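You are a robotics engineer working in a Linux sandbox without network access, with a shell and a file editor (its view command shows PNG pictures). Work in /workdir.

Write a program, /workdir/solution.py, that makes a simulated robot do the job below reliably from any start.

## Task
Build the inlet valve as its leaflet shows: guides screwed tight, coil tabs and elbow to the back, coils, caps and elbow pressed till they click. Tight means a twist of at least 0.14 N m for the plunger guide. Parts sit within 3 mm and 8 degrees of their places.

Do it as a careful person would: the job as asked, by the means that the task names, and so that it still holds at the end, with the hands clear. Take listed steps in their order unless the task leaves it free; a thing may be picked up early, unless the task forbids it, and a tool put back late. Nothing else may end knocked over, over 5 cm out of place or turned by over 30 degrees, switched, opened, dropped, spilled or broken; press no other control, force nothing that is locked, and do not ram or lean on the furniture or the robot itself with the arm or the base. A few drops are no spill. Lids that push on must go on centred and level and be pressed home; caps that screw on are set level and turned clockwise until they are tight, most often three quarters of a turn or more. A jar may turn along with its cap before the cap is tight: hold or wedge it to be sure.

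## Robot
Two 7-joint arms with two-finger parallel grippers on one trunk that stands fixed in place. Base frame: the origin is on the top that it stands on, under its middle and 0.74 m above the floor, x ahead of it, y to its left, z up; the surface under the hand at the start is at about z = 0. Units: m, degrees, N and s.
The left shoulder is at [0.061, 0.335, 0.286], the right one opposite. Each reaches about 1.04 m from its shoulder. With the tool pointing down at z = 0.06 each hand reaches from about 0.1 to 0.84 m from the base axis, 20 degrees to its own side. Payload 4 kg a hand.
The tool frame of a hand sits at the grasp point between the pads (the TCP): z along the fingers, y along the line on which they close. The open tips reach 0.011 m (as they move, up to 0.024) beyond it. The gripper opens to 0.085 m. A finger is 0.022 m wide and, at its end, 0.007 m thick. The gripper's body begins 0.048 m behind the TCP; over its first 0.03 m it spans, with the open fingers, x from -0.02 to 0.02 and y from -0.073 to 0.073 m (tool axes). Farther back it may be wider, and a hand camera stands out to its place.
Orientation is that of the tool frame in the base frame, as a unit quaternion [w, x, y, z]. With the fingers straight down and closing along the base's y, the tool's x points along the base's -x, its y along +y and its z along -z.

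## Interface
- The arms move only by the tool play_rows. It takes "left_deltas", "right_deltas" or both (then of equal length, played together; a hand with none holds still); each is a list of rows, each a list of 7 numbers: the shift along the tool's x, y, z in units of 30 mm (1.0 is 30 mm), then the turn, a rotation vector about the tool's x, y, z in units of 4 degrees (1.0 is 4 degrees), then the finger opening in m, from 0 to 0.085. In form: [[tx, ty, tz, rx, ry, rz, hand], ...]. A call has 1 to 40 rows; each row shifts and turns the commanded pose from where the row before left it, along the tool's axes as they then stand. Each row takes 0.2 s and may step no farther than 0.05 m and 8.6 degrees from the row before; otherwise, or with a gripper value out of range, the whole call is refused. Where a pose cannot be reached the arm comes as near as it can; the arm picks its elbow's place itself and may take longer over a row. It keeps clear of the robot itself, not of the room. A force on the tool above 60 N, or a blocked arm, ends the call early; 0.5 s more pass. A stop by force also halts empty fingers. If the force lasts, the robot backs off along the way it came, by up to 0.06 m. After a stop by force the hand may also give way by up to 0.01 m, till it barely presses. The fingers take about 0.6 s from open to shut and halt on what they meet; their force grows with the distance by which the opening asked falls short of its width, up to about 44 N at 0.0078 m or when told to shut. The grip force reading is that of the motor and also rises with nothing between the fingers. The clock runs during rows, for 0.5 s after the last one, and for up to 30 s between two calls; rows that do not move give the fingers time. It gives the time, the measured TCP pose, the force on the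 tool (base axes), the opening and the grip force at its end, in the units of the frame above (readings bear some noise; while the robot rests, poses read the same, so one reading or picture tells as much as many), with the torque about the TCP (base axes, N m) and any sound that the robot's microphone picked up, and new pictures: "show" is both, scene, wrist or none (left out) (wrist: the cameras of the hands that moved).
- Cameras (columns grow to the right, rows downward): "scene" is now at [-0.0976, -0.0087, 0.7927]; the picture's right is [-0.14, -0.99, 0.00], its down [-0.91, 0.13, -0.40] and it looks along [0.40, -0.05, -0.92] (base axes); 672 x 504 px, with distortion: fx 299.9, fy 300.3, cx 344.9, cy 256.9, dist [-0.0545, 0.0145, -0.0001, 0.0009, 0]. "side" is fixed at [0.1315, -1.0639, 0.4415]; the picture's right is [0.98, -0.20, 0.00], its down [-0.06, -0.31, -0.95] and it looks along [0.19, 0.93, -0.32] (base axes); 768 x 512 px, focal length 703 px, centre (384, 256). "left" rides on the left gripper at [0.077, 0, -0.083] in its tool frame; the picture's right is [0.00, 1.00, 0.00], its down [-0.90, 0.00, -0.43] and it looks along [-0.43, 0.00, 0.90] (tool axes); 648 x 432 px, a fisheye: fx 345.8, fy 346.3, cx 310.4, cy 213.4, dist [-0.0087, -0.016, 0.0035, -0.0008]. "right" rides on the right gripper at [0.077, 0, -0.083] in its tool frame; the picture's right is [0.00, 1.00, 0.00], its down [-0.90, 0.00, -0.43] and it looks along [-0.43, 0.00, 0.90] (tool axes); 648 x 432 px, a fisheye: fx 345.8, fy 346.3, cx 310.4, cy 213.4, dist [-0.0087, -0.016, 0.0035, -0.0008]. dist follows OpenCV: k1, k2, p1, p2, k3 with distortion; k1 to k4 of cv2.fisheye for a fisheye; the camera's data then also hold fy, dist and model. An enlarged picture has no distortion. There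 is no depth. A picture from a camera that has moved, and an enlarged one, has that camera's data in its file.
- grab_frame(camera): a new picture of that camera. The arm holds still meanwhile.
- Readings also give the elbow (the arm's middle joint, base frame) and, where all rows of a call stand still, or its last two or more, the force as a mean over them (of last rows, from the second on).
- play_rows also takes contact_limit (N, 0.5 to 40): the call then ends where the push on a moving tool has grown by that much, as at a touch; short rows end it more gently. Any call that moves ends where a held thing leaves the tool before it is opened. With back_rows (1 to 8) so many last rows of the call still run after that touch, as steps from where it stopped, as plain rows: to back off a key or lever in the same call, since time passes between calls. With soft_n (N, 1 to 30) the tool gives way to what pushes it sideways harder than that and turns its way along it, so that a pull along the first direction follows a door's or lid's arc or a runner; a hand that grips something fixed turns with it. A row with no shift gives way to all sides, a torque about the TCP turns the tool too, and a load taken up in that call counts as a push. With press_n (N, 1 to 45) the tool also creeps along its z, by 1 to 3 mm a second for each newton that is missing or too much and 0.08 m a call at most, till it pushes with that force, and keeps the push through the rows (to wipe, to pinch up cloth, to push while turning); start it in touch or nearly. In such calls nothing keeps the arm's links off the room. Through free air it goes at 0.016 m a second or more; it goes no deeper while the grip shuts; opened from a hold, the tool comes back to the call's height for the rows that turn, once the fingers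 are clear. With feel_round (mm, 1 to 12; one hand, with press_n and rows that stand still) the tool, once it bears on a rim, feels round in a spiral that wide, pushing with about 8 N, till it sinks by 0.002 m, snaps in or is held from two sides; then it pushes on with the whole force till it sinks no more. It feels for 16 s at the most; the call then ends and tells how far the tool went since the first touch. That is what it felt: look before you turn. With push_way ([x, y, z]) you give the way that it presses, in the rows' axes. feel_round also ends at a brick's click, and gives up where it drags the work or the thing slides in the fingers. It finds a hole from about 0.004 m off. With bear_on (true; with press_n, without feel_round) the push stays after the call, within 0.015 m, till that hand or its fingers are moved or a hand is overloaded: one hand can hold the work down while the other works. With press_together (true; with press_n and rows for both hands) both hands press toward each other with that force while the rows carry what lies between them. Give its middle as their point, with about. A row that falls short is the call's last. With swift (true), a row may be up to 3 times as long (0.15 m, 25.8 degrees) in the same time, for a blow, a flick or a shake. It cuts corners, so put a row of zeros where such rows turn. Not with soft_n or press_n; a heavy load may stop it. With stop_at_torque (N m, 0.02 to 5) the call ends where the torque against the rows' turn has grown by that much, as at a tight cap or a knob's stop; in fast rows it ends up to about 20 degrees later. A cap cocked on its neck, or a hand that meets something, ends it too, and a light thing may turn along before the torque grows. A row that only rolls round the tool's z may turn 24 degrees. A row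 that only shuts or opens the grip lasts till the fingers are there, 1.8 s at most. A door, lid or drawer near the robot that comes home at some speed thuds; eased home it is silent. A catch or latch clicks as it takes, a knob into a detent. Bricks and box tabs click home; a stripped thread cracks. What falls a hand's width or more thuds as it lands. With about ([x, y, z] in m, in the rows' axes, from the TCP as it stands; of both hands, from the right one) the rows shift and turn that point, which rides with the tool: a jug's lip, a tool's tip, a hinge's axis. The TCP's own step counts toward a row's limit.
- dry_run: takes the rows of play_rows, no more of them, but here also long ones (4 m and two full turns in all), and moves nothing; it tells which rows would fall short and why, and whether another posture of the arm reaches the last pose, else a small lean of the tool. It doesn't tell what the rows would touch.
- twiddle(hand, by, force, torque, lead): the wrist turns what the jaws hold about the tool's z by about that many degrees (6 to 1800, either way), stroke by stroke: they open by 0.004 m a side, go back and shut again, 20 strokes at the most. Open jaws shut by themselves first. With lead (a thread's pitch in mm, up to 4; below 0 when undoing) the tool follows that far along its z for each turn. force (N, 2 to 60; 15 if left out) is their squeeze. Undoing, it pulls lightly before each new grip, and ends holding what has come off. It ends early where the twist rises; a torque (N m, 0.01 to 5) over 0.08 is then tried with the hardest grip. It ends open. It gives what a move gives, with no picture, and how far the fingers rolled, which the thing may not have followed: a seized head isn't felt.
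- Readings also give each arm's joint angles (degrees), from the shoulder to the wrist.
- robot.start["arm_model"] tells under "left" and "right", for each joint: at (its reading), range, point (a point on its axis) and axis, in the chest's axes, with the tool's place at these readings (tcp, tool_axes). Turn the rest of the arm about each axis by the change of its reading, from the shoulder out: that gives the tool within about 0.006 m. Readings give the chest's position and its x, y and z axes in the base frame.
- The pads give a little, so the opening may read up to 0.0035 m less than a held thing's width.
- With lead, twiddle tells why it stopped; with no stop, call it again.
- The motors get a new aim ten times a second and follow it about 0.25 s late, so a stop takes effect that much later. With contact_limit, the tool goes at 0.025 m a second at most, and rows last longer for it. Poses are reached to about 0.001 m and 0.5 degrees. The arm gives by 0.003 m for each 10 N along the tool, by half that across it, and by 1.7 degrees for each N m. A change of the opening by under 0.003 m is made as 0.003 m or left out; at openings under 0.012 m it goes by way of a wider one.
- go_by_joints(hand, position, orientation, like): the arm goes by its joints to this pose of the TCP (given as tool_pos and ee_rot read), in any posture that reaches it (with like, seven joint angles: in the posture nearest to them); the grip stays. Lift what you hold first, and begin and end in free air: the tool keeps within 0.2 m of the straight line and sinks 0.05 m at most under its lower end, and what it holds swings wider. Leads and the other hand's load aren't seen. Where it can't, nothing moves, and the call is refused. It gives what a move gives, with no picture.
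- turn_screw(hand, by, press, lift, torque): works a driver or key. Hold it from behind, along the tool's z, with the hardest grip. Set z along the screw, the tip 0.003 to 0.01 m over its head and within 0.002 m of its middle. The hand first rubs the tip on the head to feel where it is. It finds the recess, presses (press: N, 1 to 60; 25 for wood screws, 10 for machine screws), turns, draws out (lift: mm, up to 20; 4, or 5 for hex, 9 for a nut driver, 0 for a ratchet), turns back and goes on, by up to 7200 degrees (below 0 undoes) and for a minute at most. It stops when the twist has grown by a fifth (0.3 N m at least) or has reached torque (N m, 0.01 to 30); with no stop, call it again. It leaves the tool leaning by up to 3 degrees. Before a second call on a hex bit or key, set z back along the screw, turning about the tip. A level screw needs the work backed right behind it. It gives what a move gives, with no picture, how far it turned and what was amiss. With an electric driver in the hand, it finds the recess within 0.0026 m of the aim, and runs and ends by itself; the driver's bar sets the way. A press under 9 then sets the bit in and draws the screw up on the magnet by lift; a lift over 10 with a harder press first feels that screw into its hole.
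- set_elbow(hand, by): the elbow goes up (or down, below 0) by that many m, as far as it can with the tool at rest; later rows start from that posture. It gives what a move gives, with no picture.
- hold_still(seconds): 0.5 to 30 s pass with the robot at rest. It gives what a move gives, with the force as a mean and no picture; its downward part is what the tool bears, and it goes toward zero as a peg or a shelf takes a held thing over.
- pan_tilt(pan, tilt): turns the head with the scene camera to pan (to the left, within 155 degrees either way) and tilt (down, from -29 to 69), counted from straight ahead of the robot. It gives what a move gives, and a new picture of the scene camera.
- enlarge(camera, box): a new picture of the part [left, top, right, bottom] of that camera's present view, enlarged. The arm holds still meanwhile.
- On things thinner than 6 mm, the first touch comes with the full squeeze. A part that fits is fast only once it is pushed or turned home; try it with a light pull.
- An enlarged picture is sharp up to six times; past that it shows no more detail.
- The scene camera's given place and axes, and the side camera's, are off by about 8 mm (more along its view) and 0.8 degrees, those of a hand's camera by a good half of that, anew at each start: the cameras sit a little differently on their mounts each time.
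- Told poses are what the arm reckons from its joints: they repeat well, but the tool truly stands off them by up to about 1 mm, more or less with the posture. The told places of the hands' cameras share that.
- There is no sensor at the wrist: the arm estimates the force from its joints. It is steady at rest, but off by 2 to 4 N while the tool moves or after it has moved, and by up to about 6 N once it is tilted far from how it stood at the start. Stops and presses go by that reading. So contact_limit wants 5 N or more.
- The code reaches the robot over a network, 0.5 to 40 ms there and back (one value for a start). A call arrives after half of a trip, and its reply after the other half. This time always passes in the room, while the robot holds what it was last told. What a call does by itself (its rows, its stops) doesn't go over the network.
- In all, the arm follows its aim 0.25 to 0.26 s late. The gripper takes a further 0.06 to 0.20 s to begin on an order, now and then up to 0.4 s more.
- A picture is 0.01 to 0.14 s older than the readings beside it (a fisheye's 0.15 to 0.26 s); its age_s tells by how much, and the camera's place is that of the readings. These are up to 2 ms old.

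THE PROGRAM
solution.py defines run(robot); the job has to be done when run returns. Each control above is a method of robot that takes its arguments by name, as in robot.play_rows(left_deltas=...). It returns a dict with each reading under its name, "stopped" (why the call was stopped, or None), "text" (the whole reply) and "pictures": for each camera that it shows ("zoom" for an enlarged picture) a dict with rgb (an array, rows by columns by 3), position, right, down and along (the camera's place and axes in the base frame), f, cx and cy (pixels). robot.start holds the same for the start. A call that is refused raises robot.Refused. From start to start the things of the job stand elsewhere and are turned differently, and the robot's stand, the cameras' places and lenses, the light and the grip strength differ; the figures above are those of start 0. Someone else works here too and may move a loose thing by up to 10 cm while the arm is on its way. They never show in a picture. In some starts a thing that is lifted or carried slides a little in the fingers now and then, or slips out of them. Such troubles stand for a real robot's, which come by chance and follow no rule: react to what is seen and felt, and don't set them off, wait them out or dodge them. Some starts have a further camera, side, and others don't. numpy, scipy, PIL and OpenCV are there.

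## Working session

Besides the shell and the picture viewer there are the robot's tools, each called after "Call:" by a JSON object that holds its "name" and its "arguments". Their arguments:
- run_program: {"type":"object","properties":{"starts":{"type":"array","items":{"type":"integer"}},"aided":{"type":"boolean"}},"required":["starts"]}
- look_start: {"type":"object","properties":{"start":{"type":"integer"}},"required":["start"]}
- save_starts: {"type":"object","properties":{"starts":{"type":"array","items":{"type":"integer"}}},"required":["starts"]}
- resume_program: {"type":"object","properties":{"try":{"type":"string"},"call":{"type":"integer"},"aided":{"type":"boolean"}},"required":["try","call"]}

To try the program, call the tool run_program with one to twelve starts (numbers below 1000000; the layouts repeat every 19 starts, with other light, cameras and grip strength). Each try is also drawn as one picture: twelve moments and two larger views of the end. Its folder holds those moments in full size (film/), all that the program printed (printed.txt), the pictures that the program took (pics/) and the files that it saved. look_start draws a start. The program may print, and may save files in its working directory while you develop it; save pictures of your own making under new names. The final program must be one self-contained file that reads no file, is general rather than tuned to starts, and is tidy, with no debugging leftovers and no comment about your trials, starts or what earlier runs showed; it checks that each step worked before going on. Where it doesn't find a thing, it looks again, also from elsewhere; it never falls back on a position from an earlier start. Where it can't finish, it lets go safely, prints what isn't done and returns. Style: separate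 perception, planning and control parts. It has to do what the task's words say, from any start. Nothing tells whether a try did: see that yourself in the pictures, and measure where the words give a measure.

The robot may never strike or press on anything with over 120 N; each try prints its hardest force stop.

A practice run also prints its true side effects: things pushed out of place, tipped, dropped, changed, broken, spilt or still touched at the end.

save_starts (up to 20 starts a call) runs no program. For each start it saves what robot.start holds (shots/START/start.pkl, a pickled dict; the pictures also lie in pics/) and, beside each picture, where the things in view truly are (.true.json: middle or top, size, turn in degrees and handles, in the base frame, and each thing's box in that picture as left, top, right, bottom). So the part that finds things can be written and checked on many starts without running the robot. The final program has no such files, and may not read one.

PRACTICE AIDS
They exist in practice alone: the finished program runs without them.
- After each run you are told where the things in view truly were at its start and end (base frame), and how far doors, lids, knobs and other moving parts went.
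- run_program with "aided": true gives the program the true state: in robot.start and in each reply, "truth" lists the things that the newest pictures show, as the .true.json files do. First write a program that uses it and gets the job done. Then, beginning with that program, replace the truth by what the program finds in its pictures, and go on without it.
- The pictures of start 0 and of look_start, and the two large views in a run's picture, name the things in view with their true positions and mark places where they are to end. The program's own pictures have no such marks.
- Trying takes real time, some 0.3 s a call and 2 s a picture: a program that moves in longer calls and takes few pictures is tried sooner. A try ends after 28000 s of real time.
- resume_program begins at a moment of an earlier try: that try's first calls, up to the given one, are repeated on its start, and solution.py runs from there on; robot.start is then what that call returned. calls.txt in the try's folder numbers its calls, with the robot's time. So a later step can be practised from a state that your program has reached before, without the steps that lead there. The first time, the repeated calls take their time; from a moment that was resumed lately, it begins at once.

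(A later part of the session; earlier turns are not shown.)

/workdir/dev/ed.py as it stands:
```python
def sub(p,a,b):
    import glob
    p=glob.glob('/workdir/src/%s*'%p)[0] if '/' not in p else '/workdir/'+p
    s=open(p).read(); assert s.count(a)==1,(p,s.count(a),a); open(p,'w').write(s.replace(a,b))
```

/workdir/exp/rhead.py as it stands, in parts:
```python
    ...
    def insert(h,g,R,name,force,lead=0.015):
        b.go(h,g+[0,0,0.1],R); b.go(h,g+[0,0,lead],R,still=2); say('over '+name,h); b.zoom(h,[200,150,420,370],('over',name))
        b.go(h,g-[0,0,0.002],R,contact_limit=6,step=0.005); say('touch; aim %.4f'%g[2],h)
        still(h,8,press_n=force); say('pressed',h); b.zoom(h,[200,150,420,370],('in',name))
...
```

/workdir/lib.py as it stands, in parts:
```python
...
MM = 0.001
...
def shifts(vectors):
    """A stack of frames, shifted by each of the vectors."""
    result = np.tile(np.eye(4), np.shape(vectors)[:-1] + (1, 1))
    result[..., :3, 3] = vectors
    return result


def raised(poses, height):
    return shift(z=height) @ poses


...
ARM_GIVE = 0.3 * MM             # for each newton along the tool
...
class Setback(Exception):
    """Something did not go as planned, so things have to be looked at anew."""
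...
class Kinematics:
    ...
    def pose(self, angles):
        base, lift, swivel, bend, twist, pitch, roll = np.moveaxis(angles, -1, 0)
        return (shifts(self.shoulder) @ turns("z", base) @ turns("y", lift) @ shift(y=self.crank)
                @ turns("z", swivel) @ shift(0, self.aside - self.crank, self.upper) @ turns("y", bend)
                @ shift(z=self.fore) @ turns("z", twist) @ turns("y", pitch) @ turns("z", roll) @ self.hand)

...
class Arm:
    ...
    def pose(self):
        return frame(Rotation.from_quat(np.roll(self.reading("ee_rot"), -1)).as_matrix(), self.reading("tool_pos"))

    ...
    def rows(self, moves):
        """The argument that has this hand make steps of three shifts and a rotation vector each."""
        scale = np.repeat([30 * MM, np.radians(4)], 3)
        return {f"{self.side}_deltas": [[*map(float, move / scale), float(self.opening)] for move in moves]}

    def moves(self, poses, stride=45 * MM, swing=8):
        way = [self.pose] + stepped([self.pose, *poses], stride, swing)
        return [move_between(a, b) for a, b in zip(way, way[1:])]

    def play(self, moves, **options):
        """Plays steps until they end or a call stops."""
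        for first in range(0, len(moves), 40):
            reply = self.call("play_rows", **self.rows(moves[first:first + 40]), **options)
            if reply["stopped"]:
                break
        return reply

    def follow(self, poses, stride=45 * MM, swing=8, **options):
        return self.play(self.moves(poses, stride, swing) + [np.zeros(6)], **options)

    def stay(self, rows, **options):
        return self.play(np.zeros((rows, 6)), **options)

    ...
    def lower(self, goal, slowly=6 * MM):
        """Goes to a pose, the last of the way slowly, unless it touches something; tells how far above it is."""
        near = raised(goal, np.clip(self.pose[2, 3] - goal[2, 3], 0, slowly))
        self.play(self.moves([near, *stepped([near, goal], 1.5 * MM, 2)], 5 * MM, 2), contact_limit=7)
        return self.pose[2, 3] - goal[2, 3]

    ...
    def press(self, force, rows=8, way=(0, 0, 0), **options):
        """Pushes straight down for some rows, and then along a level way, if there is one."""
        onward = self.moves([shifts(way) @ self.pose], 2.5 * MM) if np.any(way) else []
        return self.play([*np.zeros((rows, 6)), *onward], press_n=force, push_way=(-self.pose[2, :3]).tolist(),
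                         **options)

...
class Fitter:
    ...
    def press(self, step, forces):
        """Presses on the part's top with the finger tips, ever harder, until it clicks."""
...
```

```bash
cd /workdir && wc -l src/*.py && grep -n "def drag" -A60 src/i_handling.py && grep -n "def press" -A32 src/g_control.py
```

```text
    17 src/0_head.py
   359 src/a_geometry.py
   238 src/b_catalogue.py
   115 src/b_world.py
   162 src/c_views.py
   120 src/d_finding.py
   223 src/d_spotting.py
   168 src/d_studying.py
    94 src/e_kinematics.py
   108 src/f_planning.py
   328 src/f_plans.py
   209 src/g_control.py
   181 src/h_scouting.py
   228 src/i_handling.py
   138 src/j_job.py
  2688 total
45:    def drag(self, thing):
46-        """Draws a thing into the open, with the finger tips resting lightly on it."""
47-        arm, tool, way = plan_drag(self.scout.arms, self.bench, thing, self.scout.dice)
48-        self.last_place = thing.middle + way
49-        self.scout.use(arm).grip(0)
50-        arm.travel(self.bench, raised(tool, 25 * MM), tool)
51-        arm.settle(raised(tool, 25 * MM))
52-        if arm.lower(raised(tool, -0.5 * MM)) > 5 * MM:
53-            raise Setback(f"the hand met something on its way down to the {thing.kind.name}")
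54-        arm.press(5, 3, way=way)
55-        arm.rise(30 * MM)
56-
57-    def track_load(self, arm, view):
58-        load = follow_load(arm.load, view)
59-        if load is None:
60-            raise Setback(f"the {arm.load.kind.name} cannot be made out in the fingers")
61-        arm.load = load
62-
63-    def hover(self, plan, goal_for, height, sight):
64-        """Brings the load over its goal, as pictures show both; returns the tool pose for the goal.
65-
66-        goal_for() is the load's goal by the latest knowledge, and sight(view) adds to that.
67-        """
68-        arm = plan.arm
69-        tool = goal_for() @ inverse(arm.load.pose)
70-        for _ in range(4):
71-            arm.travel(self.bench, raised(tool, height), tool)
72-            middle = carry(arm.pose, arm.load.middle)
73-            view = arm.picture(self.bench, middle - height / 2 * UP, 45 * MM + height / 3)
74-            self.track_load(arm, view)
75-            sight(view.behind((arm.load.kind.model, arm.pose @ arm.load.pose)))
76-            tool = goal_for() @ inverse(arm.load.pose)
77-            slid = np.linalg.norm(carry(plan.grip, arm.load.middle) - arm.load.kind.model.bounds[0])
78-            gap = hand_cloud(plan.width).clearance(tool[None], self.bench.obstacles(arm.side))[0]
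79-            if slid > 13 * MM or gap < -1.5 * MM:
80-                raise Setback(f"the {arm.load.kind.name} has slid too far in the fingers")
81-            if arm.is_at(raised(tool, height), 3 * MM, 3):
82-                arm.settle(raised(tool, height))
83-                return tool
84-        raise Setback(f"the {arm.load.kind.name} does not keep still in the fingers")
85-
86-    def put_down(self, plan):
87-        arm, kind = plan.arm, plan.thing.kind
88-        resting = Thing(kind, plan.goal)
89-
90-        def check_spot(view):
91-            for thing in glimpse(view, self.bench):
92-                if thing.sure and np.linalg.norm(thing.middle - resting.middle) < thing.radius + resting.radius + 0.01:
93-                    self.scout.note([thing])
94-                    raise Setback(f"something lies where the {kind.name} was to go")
95-
96-        tool = self.hover(plan, lambda: plan.goal, 25 * MM, check_spot)
97-        self.last_place = resting.middle
98-        if arm.lower(raised(tool, -0.5 * MM)) > 9 * MM:
99-            self.bench.shunned.append(resting.middle)
100-            raise Setback(f"the {kind.name} met something on its way down")
101-        arm.let_go(plan.release)
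102-        arm.rise(2 * resting.radius)
103-        self.bench.loose.append(resting)
104-
105-    def set_in(self, plan, step):
182:    def press(self, force, rows=8, way=(0, 0, 0), **options):
183-        """Pushes straight down for some rows, and then along a level way, if there is one."""
184-        onward = self.moves([shifts(way) @ self.pose], 2.5 * MM) if np.any(way) else []
185-        return self.play([*np.zeros((rows, 6)), *onward], press_n=force, push_way=(-self.pose[2, :3]).tolist(),
186-                         **options)
187-
188-    def grip(self, opening):
189-        self.opening = float(np.clip(opening, 0, FULL_OPENING))
190-        self.stay(2)
191-        return float(self.reading("width"))
192-
193-    def let_go(self, opening):
194-        self.load = None
195-        self.grip(opening)
196-
197-    def picture(self, bench, target, radius):
198-        """An enlarged view of a ball round the target."""
199-        sight = carry(inverse(self.pose @ CAMERA_ON_TOOL @ self.mounting), target)
200-        focal, size = self.lens["f"], np.array(self.lens["rgb"].shape[1::-1])
201-        middle = (self.lens["cx"], self.lens["cy"]) + focal * unit(sight[:2]) * np.radians(angle_between(sight, UP))
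202-        half = int(np.clip(focal * np.arctan(radius / np.linalg.norm(sight)), 54, size.min() / 2 - 1))
203-        middle = np.clip(np.rint(middle), half, size - half).astype(int)
204-        reply = self.call("enlarge", camera=self.side, box=[*map(int, middle - half), *map(int, middle + half)])
205-        view = View(reply["pictures"]["zoom"], self.pose, self.mounting)
206-        view.blinds = [(hand_shape(round(self.gap / MM))[0], self.pose)]
207-        view.distance, tone = np.linalg.norm(sight), board_grey(view, bench)
208-        view.grey = self.grey = tone if tone is not None else self.grey if self.grey is not None else np.full(3, 4.5)
209-        return view
```

```bash
cd /workdir && grep -n "def ways_out" -A110 src/f_plans.py; cat dev/x_drag.py
```

```text
265:def ways_out(bench, thing, dice):
266-    """Level shifts along which a thing can slide to where it has more room, and their costs."""
267-    obstacles = bench.obstacles("left")
268-    compass = turns("z", range(0, 360, 15))[:, :3, 0]
269-    body, ways = Cloud(carry(thing.pose, thing.kind.model.skin(2 * MM)[0])), 40 * MM * compass
270-    gaps = np.min([body.clearance(shifts(share * ways + 2 * MM * UP), obstacles, 2 * MM)
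271-                   for share in (0.1, 0.25, 0.5, 0.75)], axis=0)
272-    low = np.array([*thing.middle[:2], thing.kind.model.lowest(thing.pose) + 5 * MM])
273-    around = (low + ways)[:, None] + np.vstack([compass * (thing.radius + more * MM) for more in (0, 10, 20)])
274-    crowded = np.any([model.distance(carry(inverse(pose), around)) < 0 for model, pose in obstacles], axis=0)
275-    astray = np.linalg.norm(low + ways - bench.board[:3, 3], axis=1)
276-    return ways, 8 * crowded.mean(1) + 8 * ramp(gaps, 0.5 * MM, -6 * MM) + 10 * astray + dice(len(ways))
277-
278-
279-def plan_drag(arms, bench, thing, dice):
280-    """For a thing that is hemmed in: the arm, its pose with shut tips on the thing's top, and the way to drag it."""
281-    bench, points = bench.without(thing), carry(thing.pose, thing.kind.model.skin(MM)[0])
282-    top = points[points[:, 2] > points[:, 2].max() - 0.7 * MM].mean(0)
283-    tips = [turn("y", slant) @ TOOL_DOWN @ shift(-x * MM, -y * MM, -tip_reach(0)) for y in (0, -5, 5)
284-            for slant, x in ((0, 0), (0, -8), (0, 8), (20, -11), (-20, 11), (40, -11), (-40, 11))]
285-    poses = (shifts(top) @ turns("z", range(0, 360, 15))[:, None] @ np.array(tips)).reshape(-1, 4, 4)
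286-    off_centre = np.linalg.norm(carry(poses, tip_reach(0) * UP[None])[:, 0] - top, axis=1)
287-    (ways, way_costs), hand, options = ways_out(bench, thing, dice), hand_cloud(0), []
288-
289-    def squeeze(arm, chosen, moves):
290-        stack = np.vstack([shifts(move) @ poses[chosen] for move in moves])
291-        return tightness(hand.clearance(stack, bench.obstacles(arm.side), 4 * MM).reshape(len(moves), -1).min(0))
292-
293-    for arm in arms:
294-        costs = arm.kinematics.strain(poses) + 100 * off_centre + lean(poses) / 30 + dice(len(poses)) + 0.5 * arm.parked
295-        costs += squeeze(arm, slice(None), np.outer((0, 15, 30), UP) * MM)
296-        chosen = np.argsort(costs)[:30]
297-        for index in np.argsort(way_costs)[:6]:
298-            total = costs[chosen] + way_costs[index] + squeeze(arm, chosen, np.outer((0.25, 0.5, 0.75, 1), ways[index]))
299-            options.append((total.min(), arm, poses[chosen[total.argmin()]], ways[index]))
300-    cost, *best = min(options, key=lambda option: option[0])
301-    if not np.isfinite(cost):
302-        raise Setback(f"there is no way to reach the {thing.kind.name}")
303-    return best
304-
305-
306-def upright_pose(valve, step, height, opening, headings):
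307-    """Tool poses that hold the finger tips on a step's axis at a height over its home."""
308-    return valve.pose @ step.home @ shift(z=height + tip_reach(opening)) @ turns("z", headings) @ TOOL_DOWN
309-
310-
311-def plan_upright(arms, bench, step, height, opening, dice, headings, swing):
312-    """The arm and the heading with most room for working on a fitted part from above.
313-
314-    The bench must not hold that part. The hand has to be free to turn clockwise by the swing.
315-    """
316-    swept = np.array(headings)[:, None] - np.linspace(0, swing, 1 + int(np.ceil(abs(swing) / 15)))
317-    poses, options = upright_pose(bench.valve, step, height, opening, swept), []
318-    for arm in arms:
319-        obstacles = bench.obstacles(arm.side)
320-        gaps = hand_cloud(opening).clearance(poses.reshape(-1, 4, 4), obstacles, 8 * MM).reshape(swept.shape)
321-        costs = (tightness(gaps / 2) + arm.kinematics.strain(poses)).max(1)
322-        costs += (0.7 * (SIGHT.clearance(poses[:, 0], obstacles, 4 * MM) < 3 * MM) + dice(len(costs))
323-                  + 1.5 * arm.parked + np.abs(arm.kinematics.postures(poses)[..., 0, 6]).mean(1) / 200)
324-        options.append((costs.min(), arm, headings[costs.argmin()]))
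325-    cost, arm, chosen = min(options, key=lambda option: option[0])
326-    if not np.isfinite(cost):
327-        raise Setback(f"no room for the hand over the {step}")
328-    return arm, chosen


# ---- drag test ----
def dragging(job):
    sc = job.scout; NOW['job'] = job
    job.persist(lambda attempt: sc.get_bearings())
    def once(attempt, kind, lying):
        if attempt > 1: return
        known = sorted((t for t in sc.bench.loose if t.kind is kind), key=lambda t: -t.tilt)
        found = [t for t in sc.inspect(known[0]) if t.kind is kind]
        if not found:
            sc.search(kind, known[0].middle, 0); raise Setback('lost')
        thing = min(found, key=lambda t: np.linalg.norm(t.middle - known[0].middle))
        say('=== DRAG', tell(thing), true_near(thing))
        job.fitter.drag(thing)
        sc.look(job.fitter.last_place, 0.22, 15, 0.09)
        say('    after', true_near(Thing(kind, shifts(job.fitter.last_place - thing.middle) @ thing.pose)))
        sc.take_stock([sc.look(job.fitter.last_place, 0.22, 25, 0.09)])
        sc.bench.loose = sc.bench.without(thing).loose
        sc.inspect(Thing(kind, shifts(job.fitter.last_place - thing.middle) @ thing.pose))
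    for kind in (PLUNGER, ELBOW, COILS['red'], GUIDE, SCREEN, DIAPHRAGM, SCREEN, DIAPHRAGM): job.persist(once, kind, True)
Job.run = dragging
wrap(G, 'plan_drag', lambda r, *a: say('  dragplan', r[0].side, 'lean', lean(r[1]), mm(r[1][:3, 3]), 'way', mm(r[2])))
```

```bash
cd /workdir && cat src/g_control.py src/i_handling.py src/j_job.py
```

```text
# ======================================================================================
# Control, part 1: moving an arm, gripping and taking pictures
# ======================================================================================

class Arm:
    """One arm with its hand and camera. Both arms share the dict of the latest readings."""

    def __init__(self, robot, side, readings):
        self.robot, self.side, self.readings = robot, side, readings
        chest = frame(np.array(readings["chest axes"]).T, readings["chest position"])
        self.kinematics = Kinematics(robot.start["arm_model"][side], chest)
        self.lens = robot.start["pictures"][side]
        self.mounting = np.eye(4)
        self.opening = FULL_OPENING
        self.parked = False
        self.grey = None        # the board's tone in the latest picture that showed it
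        self.sounds = []
        self.held_width = 0.0
        self.load = None        # the Thing in the fingers, with its pose in the tool frame

    def call(self, control, **arguments):
        try:
            reply = getattr(self.robot, control)(**arguments)
        except self.robot.Refused as refusal:
            raise Setback(f"{control} was refused: {refusal}") from None
        self.readings.update(reply)
        if reply.get("heard"):
            self.sounds.append(str(reply["heard"]))
        return reply

    def reading(self, name):
        return np.array(self.readings[f"{self.side}_{name}"])

    @property
    def pose(self):
        return frame(Rotation.from_quat(np.roll(self.reading("ee_rot"), -1)).as_matrix(), self.reading("tool_pos"))

    @property
    def angles(self):
        return self.reading("joint angles") * self.kinematics.signs

    @property
    def gap(self):
        return self.opening if self.load is None else self.held_width

    @property
    def cloud(self):
        return hand_cloud(self.gap, self.load)

    @property
    def sag(self):
        """How much more room the hand needs below it, as a load may slide down in the fingers."""
        return 0.0 if self.load is None else 15 * MM

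    @property
    def retreat(self):
        """How far the hand has to go up to be clear of the work."""
        return np.clip(0.12 - self.cloud.lowest(self.pose), 0, 70 * MM) + 2 * self.sag

    def rows(self, moves):
        """The argument that has this hand make steps of three shifts and a rotation vector each."""
        scale = np.repeat([30 * MM, np.radians(4)], 3)
        return {f"{self.side}_deltas": [[*map(float, move / scale), float(self.opening)] for move in moves]}

    def moves(self, poses, stride=45 * MM, swing=8):
        way = [self.pose] + stepped([self.pose, *poses], stride, swing)
        return [move_between(a, b) for a, b in zip(way, way[1:])]

    def play(self, moves, **options):
        """Plays steps until they end or a call stops."""
        for first in range(0, len(moves), 40):
            reply = self.call("play_rows", **self.rows(moves[first:first + 40]), **options)
            if reply["stopped"]:
                break
        return reply

    def follow(self, poses, stride=45 * MM, swing=8, **options):
        return self.play(self.moves(poses, stride, swing) + [np.zeros(6)], **options)

    def stay(self, rows, **options):
        return self.play(np.zeros((rows, 6)), **options)

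    def is_at(self, pose, distance=3 * MM, angle=2.0):
        return np.all(np.less(apart(self.pose, pose), (distance, angle)))

    def travel(self, bench, goal, *onward):
        """Goes to a pose in free air, in a posture from which the hand can go on to further ones."""
        self.parked = False
        straight = np.array([self.pose, *stepped([self.pose, goal], 5 * MM, 3)])
        if not (self.is_at(goal, 30 * MM, 20) and keeps_clear(self.cloud, straight, bench.obstacles(self.side))):
            self.cross(bench, [goal, *onward])
        care = dict(stride=5 * MM, swing=4, contact_limit=8) if self.load else {}
        stopped = not self.is_at(goal) and self.follow([goal], **care)["stopped"]
        if stopped or not self.is_at(goal, 5 * MM, 3):
            raise Setback(f"the {self.side} arm does not reach its goal")

    def cross(self, bench, goals):
        """Goes up, no higher than it has to, and by the joints to a pose over the first goal."""
        failures = 0
        for floor, roundabout, leeway in ((0.075, False, 3), (0.1, False, 3), (0.135, True, 3), (0.135, True, 3),
                                          (0.18, True, 3), (0.22, True, 3), (0.18, True, 15)):
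            self.rise_over(floor + self.sag)
            found = routes(self, bench, goals, floor + self.sag, roundabout, leeway * MM)
            route = next(itertools.islice(found, failures // 2, None), None)
            if route and all(map(self.hop, route)):
                return
            failures += route is not None
            if roundabout:
                self.draw_back(bench)
        raise Setback(f"the {self.side} arm finds no way to its goal")

    def draw_back(self, bench):
        """Goes a little way toward the middle of the board, where there is more room to turn."""
        goal = shifts(70 * MM * unit((bench.board[:3, 3] - self.pose[:3, 3]) * (1, 1, 0))) @ self.pose
        if keeps_clear(self.cloud, np.array([self.pose, *stepped([self.pose, goal], 10 * MM, 3)]),
                       bench.obstacles(self.side), 0.0):
            self.follow([goal], 25 * MM)

    def hop(self, angles):
        """Goes to a posture by the joints or, if the robot refuses that, by rows; tells whether it got there."""
        pose, arrived = self.kinematics.pose(angles), True
        try:
            reply = self.call("go_by_joints", hand=self.side, position=pose[:3, 3].tolist(),
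                              orientation=np.roll(Rotation.from_matrix(pose[:3, :3]).as_quat(), 1).tolist(),
                              like=(angles * self.kinematics.signs).tolist())
        except Setback:
            reply = self.follow(self.kinematics.pose(np.linspace(self.angles, angles, 12)[1:]), 20 * MM, 5)
            arrived = self.is_at(pose, 10 * MM, 5) and np.abs(self.angles - angles).max() < 25
        if reply["stopped"]:
            raise Setback(f"the {self.side} arm was stopped on its way: {reply['stopped']}")
        if np.linalg.norm(self.reading("ft_force")) > 14:
            raise Setback(f"the {self.side} hand has met something on its way")
        return arrived

    def resting_angles(self):
        return np.array([25 * OUTWARD[self.side], 0, 0, 75, 0, 100, np.clip(self.angles[6], -100, 100)])

    def park(self, bench):
        if not self.parked:
            self.travel(bench, self.kinematics.pose(self.resting_angles()))
            self.parked = True

    def settle(self, goal):
        """Makes a short move, and then good what it fell short by."""
        for near, share in ((0.3, 1.0), (0.4, 1.0), (0.5, 0.6), (0.8, 0.5), (1.0, 0.5)):
            if self.is_at(goal, near * MM, near + 0.1):
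                break
            stopped = self.follow([between(self.pose, goal, share)])["stopped"]
            if stopped:
                raise Setback(f"the {self.side} hand was stopped: {stopped}")
        if not self.is_at(goal, 2.5 * MM, 2):
            raise Setback(f"the {self.side} hand fell short of its goal")

    def lower(self, goal, slowly=6 * MM):
        """Goes to a pose, the last of the way slowly, unless it touches something; tells how far above it is."""
        near = raised(goal, np.clip(self.pose[2, 3] - goal[2, 3], 0, slowly))
        self.play(self.moves([near, *stepped([near, goal], 1.5 * MM, 2)], 5 * MM, 2), contact_limit=7)
        return self.pose[2, 3] - goal[2, 3]

    def rise(self, height):
        return self.follow([raised(self.pose, height)], 15 * MM)

    def draw_out(self, height):
        """Lifts the load by stages, and tells whether it came free. If it drags the valve along, it goes back."""
        start = self.pose
        for stage in stepped([start, raised(start, height)], 12 * MM, 8):
            self.follow([stage])
            if self.reading("ft_force")[2] < -10:
                self.follow([start], 5 * MM)
                return False
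        return True

    def rise_over(self, floor):
        """Lifts the hand until all of it, and its load, is over a height."""
        height = floor - self.cloud.lowest(self.pose)
        stopped = height > 3 * MM and self.follow([raised(self.pose, height)], 30 * MM)["stopped"]
        if stopped:
            raise Setback(f"the {self.side} hand was stopped on its way up: {stopped}")

    def press(self, force, rows=8, way=(0, 0, 0), **options):
        """Pushes straight down for some rows, and then along a level way, if there is one."""
        onward = self.moves([shifts(way) @ self.pose], 2.5 * MM) if np.any(way) else []
        return self.play([*np.zeros((rows, 6)), *onward], press_n=force, push_way=(-self.pose[2, :3]).tolist(),
                         **options)

    def grip(self, opening):
        self.opening = float(np.clip(opening, 0, FULL_OPENING))
        self.stay(2)
        return float(self.reading("width"))

    def let_go(self, opening):
        self.load = None
        self.grip(opening)

    def picture(self, bench, target, radius):
        """An enlarged view of a ball round the target."""
        sight = carry(inverse(self.pose @ CAMERA_ON_TOOL @ self.mounting), target)
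        focal, size = self.lens["f"], np.array(self.lens["rgb"].shape[1::-1])
        middle = (self.lens["cx"], self.lens["cy"]) + focal * unit(sight[:2]) * np.radians(angle_between(sight, UP))
        half = int(np.clip(focal * np.arctan(radius / np.linalg.norm(sight)), 54, size.min() / 2 - 1))
        middle = np.clip(np.rint(middle), half, size - half).astype(int)
        reply = self.call("enlarge", camera=self.side, box=[*map(int, middle - half), *map(int, middle + half)])
        view = View(reply["pictures"]["zoom"], self.pose, self.mounting)
        view.blinds = [(hand_shape(round(self.gap / MM))[0], self.pose)]
        view.distance, tone = np.linalg.norm(sight), board_grey(view, bench)
        view.grey = self.grey = tone if tone is not None else self.grey if self.grey is not None else np.full(3, 4.5)
        return view


# ======================================================================================
# Control, part 3: handling the parts
# ======================================================================================

class Fitter:
    """Takes parts, puts them down, sets them in and fastens them. Each method checks its own work."""

    def __init__(self, scout):
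        self.scout = scout
        self.last_place = None  # where a part was last handled

    @property
    def bench(self):
        return self.scout.bench

    def take(self, plan, original):
        arm, thing = self.scout.use(plan.arm), plan.thing
        self.last_place = thing.middle
        tool = thing.pose @ plan.grip
        top = carry(thing.pose, np.vstack(thing.kind.model.lattices))[:, 2].max()
        height = max(top + 8 * MM - hand_cloud(plan.opening).lowest(tool), 25 * MM)
        arm.grip(plan.opening)
        arm.travel(self.bench, raised(tool, height), tool)
        view = arm.picture(self.bench, thing.middle, thing.radius + 20 * MM)
        view = view.behind(*self.bench.blinds(thing.middle, thing.radius))
        seen = fit_thing(thing, [view], (3, 2, 1), SLIDING)
        if seen.support < max(0.22, 0.5 * thing.support) or np.linalg.norm(seen.middle - thing.middle) > 4 * MM:
            raise Setback(f"the {thing.kind.name} is not where it was")
        tool = seen.pose @ plan.grip
        arm.settle(raised(tool, height))
        if arm.lower(tool) > 2.5 * MM:
            raise Setback(f"the hand met something on its way down to the {thing.kind.name}")
        short = move_between(arm.pose, tool)[:3] * (1, 0, 1)
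        width = arm.grip(plan.width - (5.5 * MM if thing.kind.delicate else 9 * MM))
        self.bench.loose.remove(original)
        if not -4.5 * MM < width - plan.width < 1.5 * MM:
            arm.let_go(plan.opening)
            raise Setback(f"the fingers did not shut well on the {thing.kind.name}")
        arm.load, arm.held_width = Thing(thing.kind, shifts(short) @ inverse(plan.grip)), plan.width
        if arm.rise(height)["stopped"]:
            raise Setback(f"the {thing.kind.name} did not come up")

    def drag(self, thing):
        """Draws a thing into the open, with the finger tips resting lightly on it."""
        arm, tool, way = plan_drag(self.scout.arms, self.bench, thing, self.scout.dice)
        self.last_place = thing.middle + way
        self.scout.use(arm).grip(0)
        arm.travel(self.bench, raised(tool, 25 * MM), tool)
        arm.settle(raised(tool, 25 * MM))
        if arm.lower(raised(tool, -0.5 * MM)) > 5 * MM:
            raise Setback(f"the hand met something on its way down to the {thing.kind.name}")
        arm.press(5, 3, way=way)
        arm.rise(30 * MM)

    def track_load(self, arm, view):
        load = follow_load(arm.load, view)
        if load is None:
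            raise Setback(f"the {arm.load.kind.name} cannot be made out in the fingers")
        arm.load = load

    def hover(self, plan, goal_for, height, sight):
        """Brings the load over its goal, as pictures show both; returns the tool pose for the goal.

        goal_for() is the load's goal by the latest knowledge, and sight(view) adds to that.
        """
        arm = plan.arm
        tool = goal_for() @ inverse(arm.load.pose)
        for _ in range(4):
            arm.travel(self.bench, raised(tool, height), tool)
            middle = carry(arm.pose, arm.load.middle)
            view = arm.picture(self.bench, middle - height / 2 * UP, 45 * MM + height / 3)
            self.track_load(arm, view)
            sight(view.behind((arm.load.kind.model, arm.pose @ arm.load.pose)))
            tool = goal_for() @ inverse(arm.load.pose)
            slid = np.linalg.norm(carry(plan.grip, arm.load.middle) - arm.load.kind.model.bounds[0])
            gap = hand_cloud(plan.width).clearance(tool[None], self.bench.obstacles(arm.side))[0]
            if slid > 13 * MM or gap < -1.5 * MM:
                raise Setback(f"the {arm.load.kind.name} has slid too far in the fingers")
            if arm.is_at(raised(tool, height), 3 * MM, 3):
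                arm.settle(raised(tool, height))
                return tool
        raise Setback(f"the {arm.load.kind.name} does not keep still in the fingers")

    def put_down(self, plan):
        arm, kind = plan.arm, plan.thing.kind
        resting = Thing(kind, plan.goal)

        def check_spot(view):
            for thing in glimpse(view, self.bench):
                if thing.sure and np.linalg.norm(thing.middle - resting.middle) < thing.radius + resting.radius + 0.01:
                    self.scout.note([thing])
                    raise Setback(f"something lies where the {kind.name} was to go")

        tool = self.hover(plan, lambda: plan.goal, 25 * MM, check_spot)
        self.last_place = resting.middle
        if arm.lower(raised(tool, -0.5 * MM)) > 9 * MM:
            self.bench.shunned.append(resting.middle)
            raise Setback(f"the {kind.name} met something on its way down")
        arm.let_go(plan.release)
        arm.rise(2 * resting.radius)
        self.bench.loose.append(resting)

    def set_in(self, plan, step):
        arm, spun = plan.arm, inverse(self.bench.valve.pose) @ plan.goal
        self.last_place = plan.goal[:3, 3]
        self.scout.forget_sounds()
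        for _ in range(3):
            tool = self.hover(plan, lambda: self.bench.valve.pose @ spun, step.clear + 8 * MM,
                              self.scout.track_valve)
            arm.lower(raised(tool, -1 * MM), step.entry + 4 * MM)
            if arm.pose[2, 3] - tool[2, 3] > step.proud:
                arm.press(9, 4, feel_round=3)
            if (self.scout.heard_click() or self.sits_in(arm, step)
                    or not arm.draw_out(tool[2, 3] + step.clear + 8 * MM - arm.pose[2, 3])):
                arm.let_go(plan.release)
                arm.rise(step.kind.height + 5 * MM)
                return
        raise Setback(f"the {step} does not go in")

    def sits_in(self, arm, step):
        """Whether the part, still in the fingers, is far enough in its place to be let go."""
        view = arm.picture(self.bench, carry(arm.pose, arm.load.middle), 50 * MM)
        self.scout.track_valve(view.behind((step.kind.model, arm.pose @ arm.load.pose)))
        self.track_load(arm, view.behind(self.bench.valve.body))
        return Misfit.glimpsed(step, self.bench.valve, arm.pose @ arm.load.pose, view.eye).engaged(step)

    def reach_over(self, step, height, opening, swing=0, headings=range(0, 360, 5)):
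        """Brings upright fingers over a fitted part; returns the arm and its pose with the tips at that height."""
        valve = dataclasses.replace(self.bench.valve, kind=valve_with(self.scout.others(step)))
        arm, chosen = plan_upright(self.scout.arms, dataclasses.replace(self.bench, valve=valve), step, height, opening,
                                   self.scout.dice, headings, swing)
        above = step.kind.height + step.proud + 13 * MM - height
        self.scout.use(arm).grip(opening)
        arm.travel(self.bench, raised(upright_pose(valve, step, height, opening, chosen), above))
        self.scout.track_valve(arm.picture(self.bench, carry(valve.pose, step.home[:3, 3]), 60 * MM))
        tool = upright_pose(self.bench.valve, step, height, opening, chosen)
        arm.settle(raised(tool, above))
        return arm, tool

    def straddle(self, step, *where, **how):
        """Brings upright fingers down on both sides of a fitted part."""
        arm, tool = self.reach_over(step, *where, **how)
        if arm.lower(tool) > 3 * MM:
            raise Setback(f"the fingers met the {step} on their way down")
        return arm, tool

    def turn_true(self, step, misfit):
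        """Takes the part by its sides where it sits, and turns it to face the back."""
        width = step.kind.side_width
        arm, _ = self.straddle(step, step.kind.height + misfit.height - 15 * MM, width + 12 * MM,
                               swing=misfit.turned, headings=(misfit.turned, misfit.turned + 180))
        arm.grip(width - 5 * MM)
        arm.play(arm.moves([arm.pose @ turn("z", misfit.turned)], swing=3) + [np.zeros(6)])
        arm.grip(width + 12 * MM)
        arm.rise(35 * MM)

    def press(self, step, forces):
        """Presses on the part's top with the finger tips, ever harder, until it clicks."""
        arm, tool = self.reach_over(step, step.kind.height, step.kind.press_opening)
        highest = step.proud + (4 * MM if step.fastening else 8 * MM)
        if arm.lower(raised(tool, -1 * MM), highest) > highest:
            raise Setback(f"the fingers met the {step} too high up")
        for force in forces:
            arm.press(min(force, 45))
            if force > 45:
                arm.follow([raised(arm.pose, (45 - force) * ARM_GIVE)], MM)
            if self.scout.heard_click():
                break
        arm.rise(30 * MM)

    def screw_home(self, step):
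        """Spins the guide down by its stem."""
        stem = step.kind.holds[0].width
        arm, tool = self.straddle(step, 34 * MM, stem + 9 * MM, swing=200)
        arm.grip(stem - 3 * MM)
        arm.play(np.tile([0, 0, 0, 0, 0, np.radians(7.5)], (12, 1)), press_n=6, stop_at_torque=0.3)
        for _ in range(5):
            reply = arm.call("twiddle", hand=arm.side, by=1260, force=20, torque=0.15, lead=THREAD_PITCH / MM)
            arm.opening = float(arm.reading("width"))
            if reply["stopped"] and abs(reply["fingers rolled"]) < 200 or arm.pose[2, 3] < tool[2, 3] - 8 * MM:
                break
        arm.grip(stem + 12 * MM)
        arm.rise(40 * MM)

    def tighten(self, step):
        """Turns the guide by its nut until the twist, read as the fingers let go, is well over what is asked.

        The pads slip over the nut's ribs, so the strokes end at different places on them.
        """
        nut = step.kind.holds[1].width
        arm, tool = self.straddle(step, 7.5 * MM, nut + 8 * MM, swing=20)
        proofs = 0
        for start, stroke in ((0, 20), (0, 14), (7, 10), (0, 8), (3, 8), (11, 8), (0, 6), (5, 8)) * 2:
            arm.settle(tool @ turn("z", start))
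            arm.grip(nut - 5.5 * MM)
            arm.play(np.tile([0, 0, 0, 0, 0, np.radians(2)], (stroke // 2, 1)))
            held = arm.reading("wrist_torque")[2]
            arm.grip(nut + 8 * MM)
            proofs += held - arm.reading("wrist_torque")[2] > 1.7 * TIGHT
            if proofs == 3:
                break
        arm.rise(60 * MM)
        if proofs < 3:
            raise Setback(f"the {step} is not tight")

    def clear_hands(self):
        """After a setback: lifts the hands, and lays what they hold on the board."""
        for arm in self.scout.arms:
            if arm.load:
                self.last_place = carry(arm.pose, arm.load.middle)
                if arm.draw_out(arm.retreat) and arm.reading("grasp_force") > 8:
                    self.lay_aside(arm)
                arm.let_go(arm.held_width + 16 * MM)
            elif arm.opening > 5 * MM and arm.reading("grasp_force") > 1.5:
                arm.grip(arm.opening + 14 * MM)     # something is wedged between the fingers
            if not arm.parked:
                arm.rise(arm.retreat)

    def lay_aside(self, arm):
        spots, costs = free_spots(self.bench, Thing(arm.load.kind, arm.pose @ arm.load.pose))
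        poses = (shifts(spots + 0.09 * UP)[:, None] @ turns("z", range(0, 360, 30)) @ TOOL_DOWN).reshape(-1, 4, 4)
        costs = np.repeat(costs, 12) + arm.kinematics.strain(poses) + self.scout.dice(len(poses))
        costs[arm.cloud.clearance(raised(poses, -40 * MM), self.bench.obstacles(arm.side)[1:]) < 5 * MM] += 10
        arm.travel(self.bench, poses[costs.argmin()])
        arm.lower(raised(arm.pose, BOARD_TOP + 2 * MM - hand_cloud(arm.gap).lowest(arm.pose)), 45 * MM)
        self.last_place = arm.pose[:3, 3]


# ======================================================================================
# The job: the leaflet's steps in their order, each checked before the next
# ======================================================================================

class Job:
    ATTEMPTS = 8

    def __init__(self, robot):
        self.scout = Scout(robot)
        self.fitter = Fitter(self.scout)
        self.begun, self.done = set(), set()

    def persist(self, action, *arguments):
        """Repeats an action after each setback, with the hands cleared in between."""
        for attempt in range(self.ATTEMPTS):
            self.scout.dice.unrest = min(0.6 * attempt, 2.0)
            try:
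                if attempt and self.scout.bench:
                    self.fitter.clear_hands()
                return action(attempt, *arguments)
            except Setback as setback:
                print(f"Setback: {setback}.")
        raise Setback("too many setbacks")

    def run(self):
        self.persist(lambda attempt: self.scout.get_bearings())
        for step in LEAFLET + [step for step in LEAFLET if not covered(step, LEAFLET)]:
            self.persist(self.do, step)
            for doubted in self.scout.doubted:
                self.persist(self.do, doubted)

    def do(self, attempt, step):
        """Does what a step still needs."""
        scout, fitter = self.scout, self.fitter
        misfit = scout.review(step) if step in self.begun else None
        if step in self.done:
            if misfit and misfit.at_home:
                return
            if not attempt:
                raise Setback(f"the {step} seems to have left its home")
            self.done.remove(step)
            scout.forget_sounds()
        if step not in scout.fitted:
            self.bring(step, attempt)
            scout.set_fitted([*scout.fitted, step])
        elif not step.fastening and not misfit.at_home:
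            fitter.press(step, (8, 15))
        if not step.kind.round:
            self.align(step)
        if step.fastening == "click":
            fitter.press(step, (18, 30, 45, 55))
            if not scout.heard_click() and attempt < 2:
                raise Setback(f"the {step} did not click")
        elif step.fastening == "screw":
            fitter.screw_home(step)
            fitter.tighten(step)
        misfit = scout.review(step)
        if not misfit or not misfit.at_home:
            raise Setback(f"the {step} is not at home")
        self.done.add(step)

    def align(self, step):
        for _ in range(4):
            misfit = self.scout.review(step)
            if misfit is None:
                raise Setback(f"the {step} is not in its place")
            if abs(misfit.turned) < 3:
                return
            self.fitter.turn_true(step, misfit)
        raise Setback(f"the {step} does not come to face the back")

    def bring(self, step, attempt):
        """Finds a part, moves it until it is handy, and sets it in."""
        scout, fitter = self.scout, self.fitter
        for moves in range(6):
            thing = self.find(step, attempt)
            plan = plan_next(scout.arms, scout.bench, thing, step, scout.dice, 2 + moves)
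            if plan is None and attempt:
                thing, plan = self.plan_room(thing)
                if plan is None:
                    fitter.drag(thing)
            if plan is None:
                raise Setback(f"there was no way to take the {thing.kind.name}")
            fitter.take(plan, thing)
            if plan.final:
                self.begun.add(step)
                return fitter.set_in(plan, step)
            fitter.put_down(plan)
            scout.dice.unrest += 0.3 * moves
        raise Setback(f"the {step.kind.name} cannot be made handy")

    def plan_room(self, crowded):
        """A neighbour of a thing that cannot be taken, and the plan that moves it aside."""
        scout = self.scout
        for gap, thing in scout.bench.neighbours(crowded):
            step = next(step for step in LEAFLET if step.kind is thing.kind)
            plan = gap < 30 * MM and plan_next(scout.arms, scout.bench, thing, step, scout.dice, 2, due=False)
            if plan:
                return thing, plan
        return crowded, None

    def find(self, step, attempt):
        """A part for the step, freshly seen from close by."""
        scout, kind = self.scout, step.kind
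        near = self.fitter.last_place
        for count in range(4):
            known = [thing for thing in scout.bench.loose if thing.kind is kind]
            if known:
                thing = known[-1 - attempt % len(known)]
                near = thing.middle
                found = [other for other in scout.inspect(thing) if other.kind is kind]
                if found:
                    return min(found, key=lambda other: np.linalg.norm(other.middle - near))
            scout.search(kind, near, count)
        raise Setback(f"no {kind.name} is to be seen")

    def withdraw(self, attempt):
        self.fitter.clear_hands()
        self.scout.use(None)

    def finish(self):
        with contextlib.suppress(Setback):
            if self.scout.bench:
                self.persist(self.withdraw)
        missing = [str(step) for step in LEAFLET if step not in self.done]
        print("Not done: " + ", ".join(missing) if missing else "The valve is built.")


def run(robot):
    job = Job(robot)
    try:
        job.run()
    except Setback as setback:
        print(f"Giving up: {setback}.")
    finally:
        job.finish()
```

```bash
cd /workdir && cat dev/ed.py && python3 - <<'E'
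import sys; sys.path.insert(0,'dev')
from ed import sub
sub('i_', '''        if arm.lower(raised(tool, -0.5 * MM)) > 5 * MM:
            raise Setback(f"the hand met something on its way down to the {thing.kind.name}")
        arm.press(5, 3, way=way)
''', '''        if arm.lower(raised(tool, 2 * MM)) > 2 * MM:
            raise Setback(f"the hand met something on its way down to the {thing.kind.name}")
        low = raised(tool, -5 * ARM_GIVE)
        arm.follow([low, shifts(0.8 * way) @ low, shifts(way) @ raised(tool, MM)], 2.5 * MM, contact_limit=15)
''')
sub('g_', '''    def press(self, force, rows=8, way=(0, 0, 0), **options):
        """Pushes straight down for some rows, and then along a level way, if there is one."""
        onward = self.moves([shifts(way) @ self.pose], 2.5 * MM) if np.any(way) else []
        return self.play([*np.zeros((rows, 6)), *onward], press_n=force, push_way=(-self.pose[2, :3]).tolist(),
                         **options)
''', '''    def press(self, force, rows=8, **options):
        """Pushes straight down for some rows."""
        return self.stay(rows, press_n=force, push_way=(-self.pose[2, :3]).tolist(), **options)
''')
E
grep -n "ARM_GIVE" src/*.py; grep -n "def press" -A4 src_041/g_control.py; sh build.sh dev/rec.py dev/x_drag.py; awk 'length>120' lib.py; ls runs | tail -3; head -5 runs/043*/printed.txt
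```

```text
def sub(p,a,b):
    import glob
    p=glob.glob('/workdir/src/%s*'%p)[0] if '/' not in p else '/workdir/'+p
    s=open(p).read(); assert s.count(a)==1,(p,s.count(a),a); open(p,'w').write(s.replace(a,b))
src/b_catalogue.py:215:ARM_GIVE = 0.3 * MM             # for each newton along the tool
src/i_handling.py:54:        low = raised(tool, -5 * ARM_GIVE)
src/i_handling.py:169:                arm.follow([raised(arm.pose, (45 - force) * ARM_GIVE)], MM)
182:    def press(self, force, rows=8, **options):
183-        """Pushes straight down."""
184-        return self.stay(rows, press_n=force, push_way=(-self.pose[2, :3]).tolist(), **options)
185-
186-    def grip(self, opening):
2790 solution.py
041_start332
042_start318
043_start14
Not done: elbow (outlet), diaphragm (red seat), diaphragm (blue seat), plunger (red seat), plunger (blue seat), guide (red seat), guide (blue seat), red coil (red seat), blue coil (blue seat), screen (red inlet), screen (blue inlet), red cap (red inlet), blue cap (blue inlet)
```

Call:
{"name": "run_program", "arguments": {"starts": [14], "aided": true}}

```text
start 14: the program ran to its end; ended at 534 s after 314 calls; force stops 0; side effects: none; picture: runs/044_start14/film.png
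truly, at the start (base frame, m): valve diaphragm middle [0.205, 0.102, 0.019], turned -77.0 degrees; steel plunger middle [0.154, 0.092, 0.015], turned -60.0 degrees; filter screen middle [0.4, 0.16, 0.021], turned -16.0 degrees; valve diaphragm middle [0.332, -0.359, 0.019], turned 77.0 degrees; steel plunger middle [0.319, 0.055, 0.026], turned 94.0 degrees; filter screen middle [0.31, -0.279, 0.021], turned -165.0 degrees; plunger guide middle [0.149, 0.172, 0.014], turned -16.0 degrees; red coil middle [0.152, -0.169, 0.016], turned -66.0 degrees; red dust cap middle [0.263, 0.257, 0.028], turned 152.0 degrees; plunger guide middle [0.161, -0.037, 0.014], turned 106.0 degrees; blue coil middle [0.427, -0.079, 0.027], turned 168.0 degrees; blue dust cap middle [0.413, -0.17, 0.028], turned 107.0 degrees; outlet elbow middle [0.424, 0.011, 0.02], turned -37.0 degrees; valve leaflet middle [0.611, -0.35, 0.133], turned -90.0 degrees; valve job board middle [0.341, -0.08, 0.017], turned -90.0 degrees; valve body middle [0.271, -0.08, 0.034], turned -90.0 degrees
truly, at the end (base frame, m): valve diaphragm middle [0.203, 0.102, 0.019], turned -68.0 degrees; steel plunger middle [0.154, 0.092, 0.015], turned -60.0 degrees; filter screen middle [0.4, 0.16, 0.021], turned -16.0 degrees; valve diaphragm middle [0.332, -0.359, 0.019], turned 77.0 degrees; steel plunger middle [0.331, 0.042, 0.015], turned 44.0 degrees; filter screen middle [0.329, -0.203, 0.021], turned -166.0 degrees; plunger guide middle [0.148, 0.168, 0.014], turned -62.0 degrees; red coil middle [0.138, -0.146, 0.016], turned -66.0 degrees; red dust cap middle [0.263, 0.257, 0.028], turned 152.0 degrees; plunger guide middle [0.161, -0.037, 0.014], turned 106.0 degrees; blue coil middle [0.427,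 -0.079, 0.027], turned 168.0 degrees; blue dust cap middle [0.413, -0.17, 0.028], turned 107.0 degrees; outlet elbow middle [0.391, -0.01, 0.02], turned -164.0 degrees
Not done: elbow (outlet), diaphragm (red seat), diaphragm (blue seat), plunger (red seat), plunger (blue seat), guide (red seat), guide (blue seat), red coil (red seat), blue coil (blue seat), screen (red inlet), screen (blue inlet), red cap (red inlet), blue cap (blue inlet)
```

```bash
cd /workdir && grep -n "DRAG\|after\|SETBACK\|dragplan" runs/044_start14/log.txt | cut -c1-260
```

```text
7: 137.5   18 === DRAG plunger@[317.5  53.9  26. ] tilt 0 hd 0 sup 0.43 sh 0.39 TRUE [319.  55.  26.] tilt 0 yaw 94.0
8: 137.5   19   dragplan right lean 0.0 [317.5  53.9  64.5] way [ 28.3 -28.3   0. ]
13: 167.3   19     after TRUE [331.  42.  15.] tilt 90 yaw 44.0
17: 205.2   24 === DRAG elbow@[423.4   9.3  20. ] tilt 90 hd -24 sup 0.45 sh 0.57 TRUE [424.  11.  20.] tilt 90 yaw -37.0
18: 205.2   25   dragplan right lean 0.0 [415.3  19.4  52.6] way [-34.6 -20.    0. ]
23: 223.8   26     after TRUE [391. -10.  20.] tilt 90 yaw -164.0
28: 248.8   33 === DRAG red coil@[ 150.2 -171.4   16. ] tilt 0 hd 24 sup 0.48 sh 0.52 TRUE [ 152. -169.   16.] tilt 0 yaw -66.0
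29: 248.8   34   dragplan left lean 0.0 [ 142.9 -174.7   55.5] way [-20.   34.6   0. ]
34: 279.7   34     after TRUE [ 138. -146.   16.] tilt 0 yaw -66.0
38: 298.6   37 === DRAG guide@[149.6 172.4  15.3] tilt 110 hd 165 sup 0.45 sh 0.24 TRUE [149. 172.  14.] tilt 107 yaw -16.0
39: 298.6   38   dragplan right lean 0.0 [129.7 178.1  64.7] way [-28.3 -28.3   0. ]
44: 329.9   38     after TRUE [148. 168.  14.] tilt 106 yaw -62.0
48: 353.0   41 === DRAG screen@[ 308.9 -280.4   21. ] tilt 0 hd -0 sup 0.60 sh 0.39 TRUE [ 310. -279.   21.] tilt 0 yaw -165.0
49: 353.0   42   dragplan left lean 0.0 [ 308.9 -280.4   54.5] way [10.4 38.6  0. ]
54: 391.5   42     after TRUE [ 320. -242.   21.] tilt 0 yaw -165.0
58: 405.5   44 === DRAG diaphragm@[204.  101.1  18.5] tilt 0 hd -0 sup 0.49 sh 0.44 TRUE [205. 102.  19.] tilt 0 yaw -77.0
59: 405.5   45   dragplan right lean 0.0 [204.  101.1  49.4] way [ 20.  -34.6   0. ]
64: 425.5   45     after TRUE [203. 102.  19.] tilt 0 yaw -68.0
68: 440.1   48 === DRAG screen@[ 319.  -243.3   21. ] tilt 0 hd 0 sup 0.54 sh 0.39 TRUE [ 320. -242.   21.] tilt 0 yaw -165.0
69: 440.1   49   dragplan left lean 0.0 [ 319.  -243.3   54.5] way [10.4 38.6  0. ]
74: 485.3   49     after TRUE [ 329. -203.   21.] tilt 0 yaw -166.0
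78: 499.5   51 === DRAG diaphragm@[201.9 101.4  18.5] tilt 0 hd -0 sup 0.56 sh 0.48 TRUE [203. 102.  19.] tilt 0 yaw -68.0
79: 499.5   52   dragplan right lean 0.0 [201.9 101.4  49.4] way [ 20.  -34.6   0. ]
84: 519.7   52     after TRUE [203. 102.  19.] tilt 0 yaw -68.0
```

```bash
cd /workdir && sed -i 's/"""Pushes straight down for some rows."""/"""Pushes straight down."""/' src/g_control.py && rm -rf src_045 && cp -r src src_045 && sh build.sh dev/rec.py && awk 'length>120' lib.py | wc -l; python3 -c "import ast;ast.parse(open('solution.py').read())"; df -h /workdir | tail -1
```

```text
2767 solution.py
0
/dev/vda        252G   14G   68G  17% /
```

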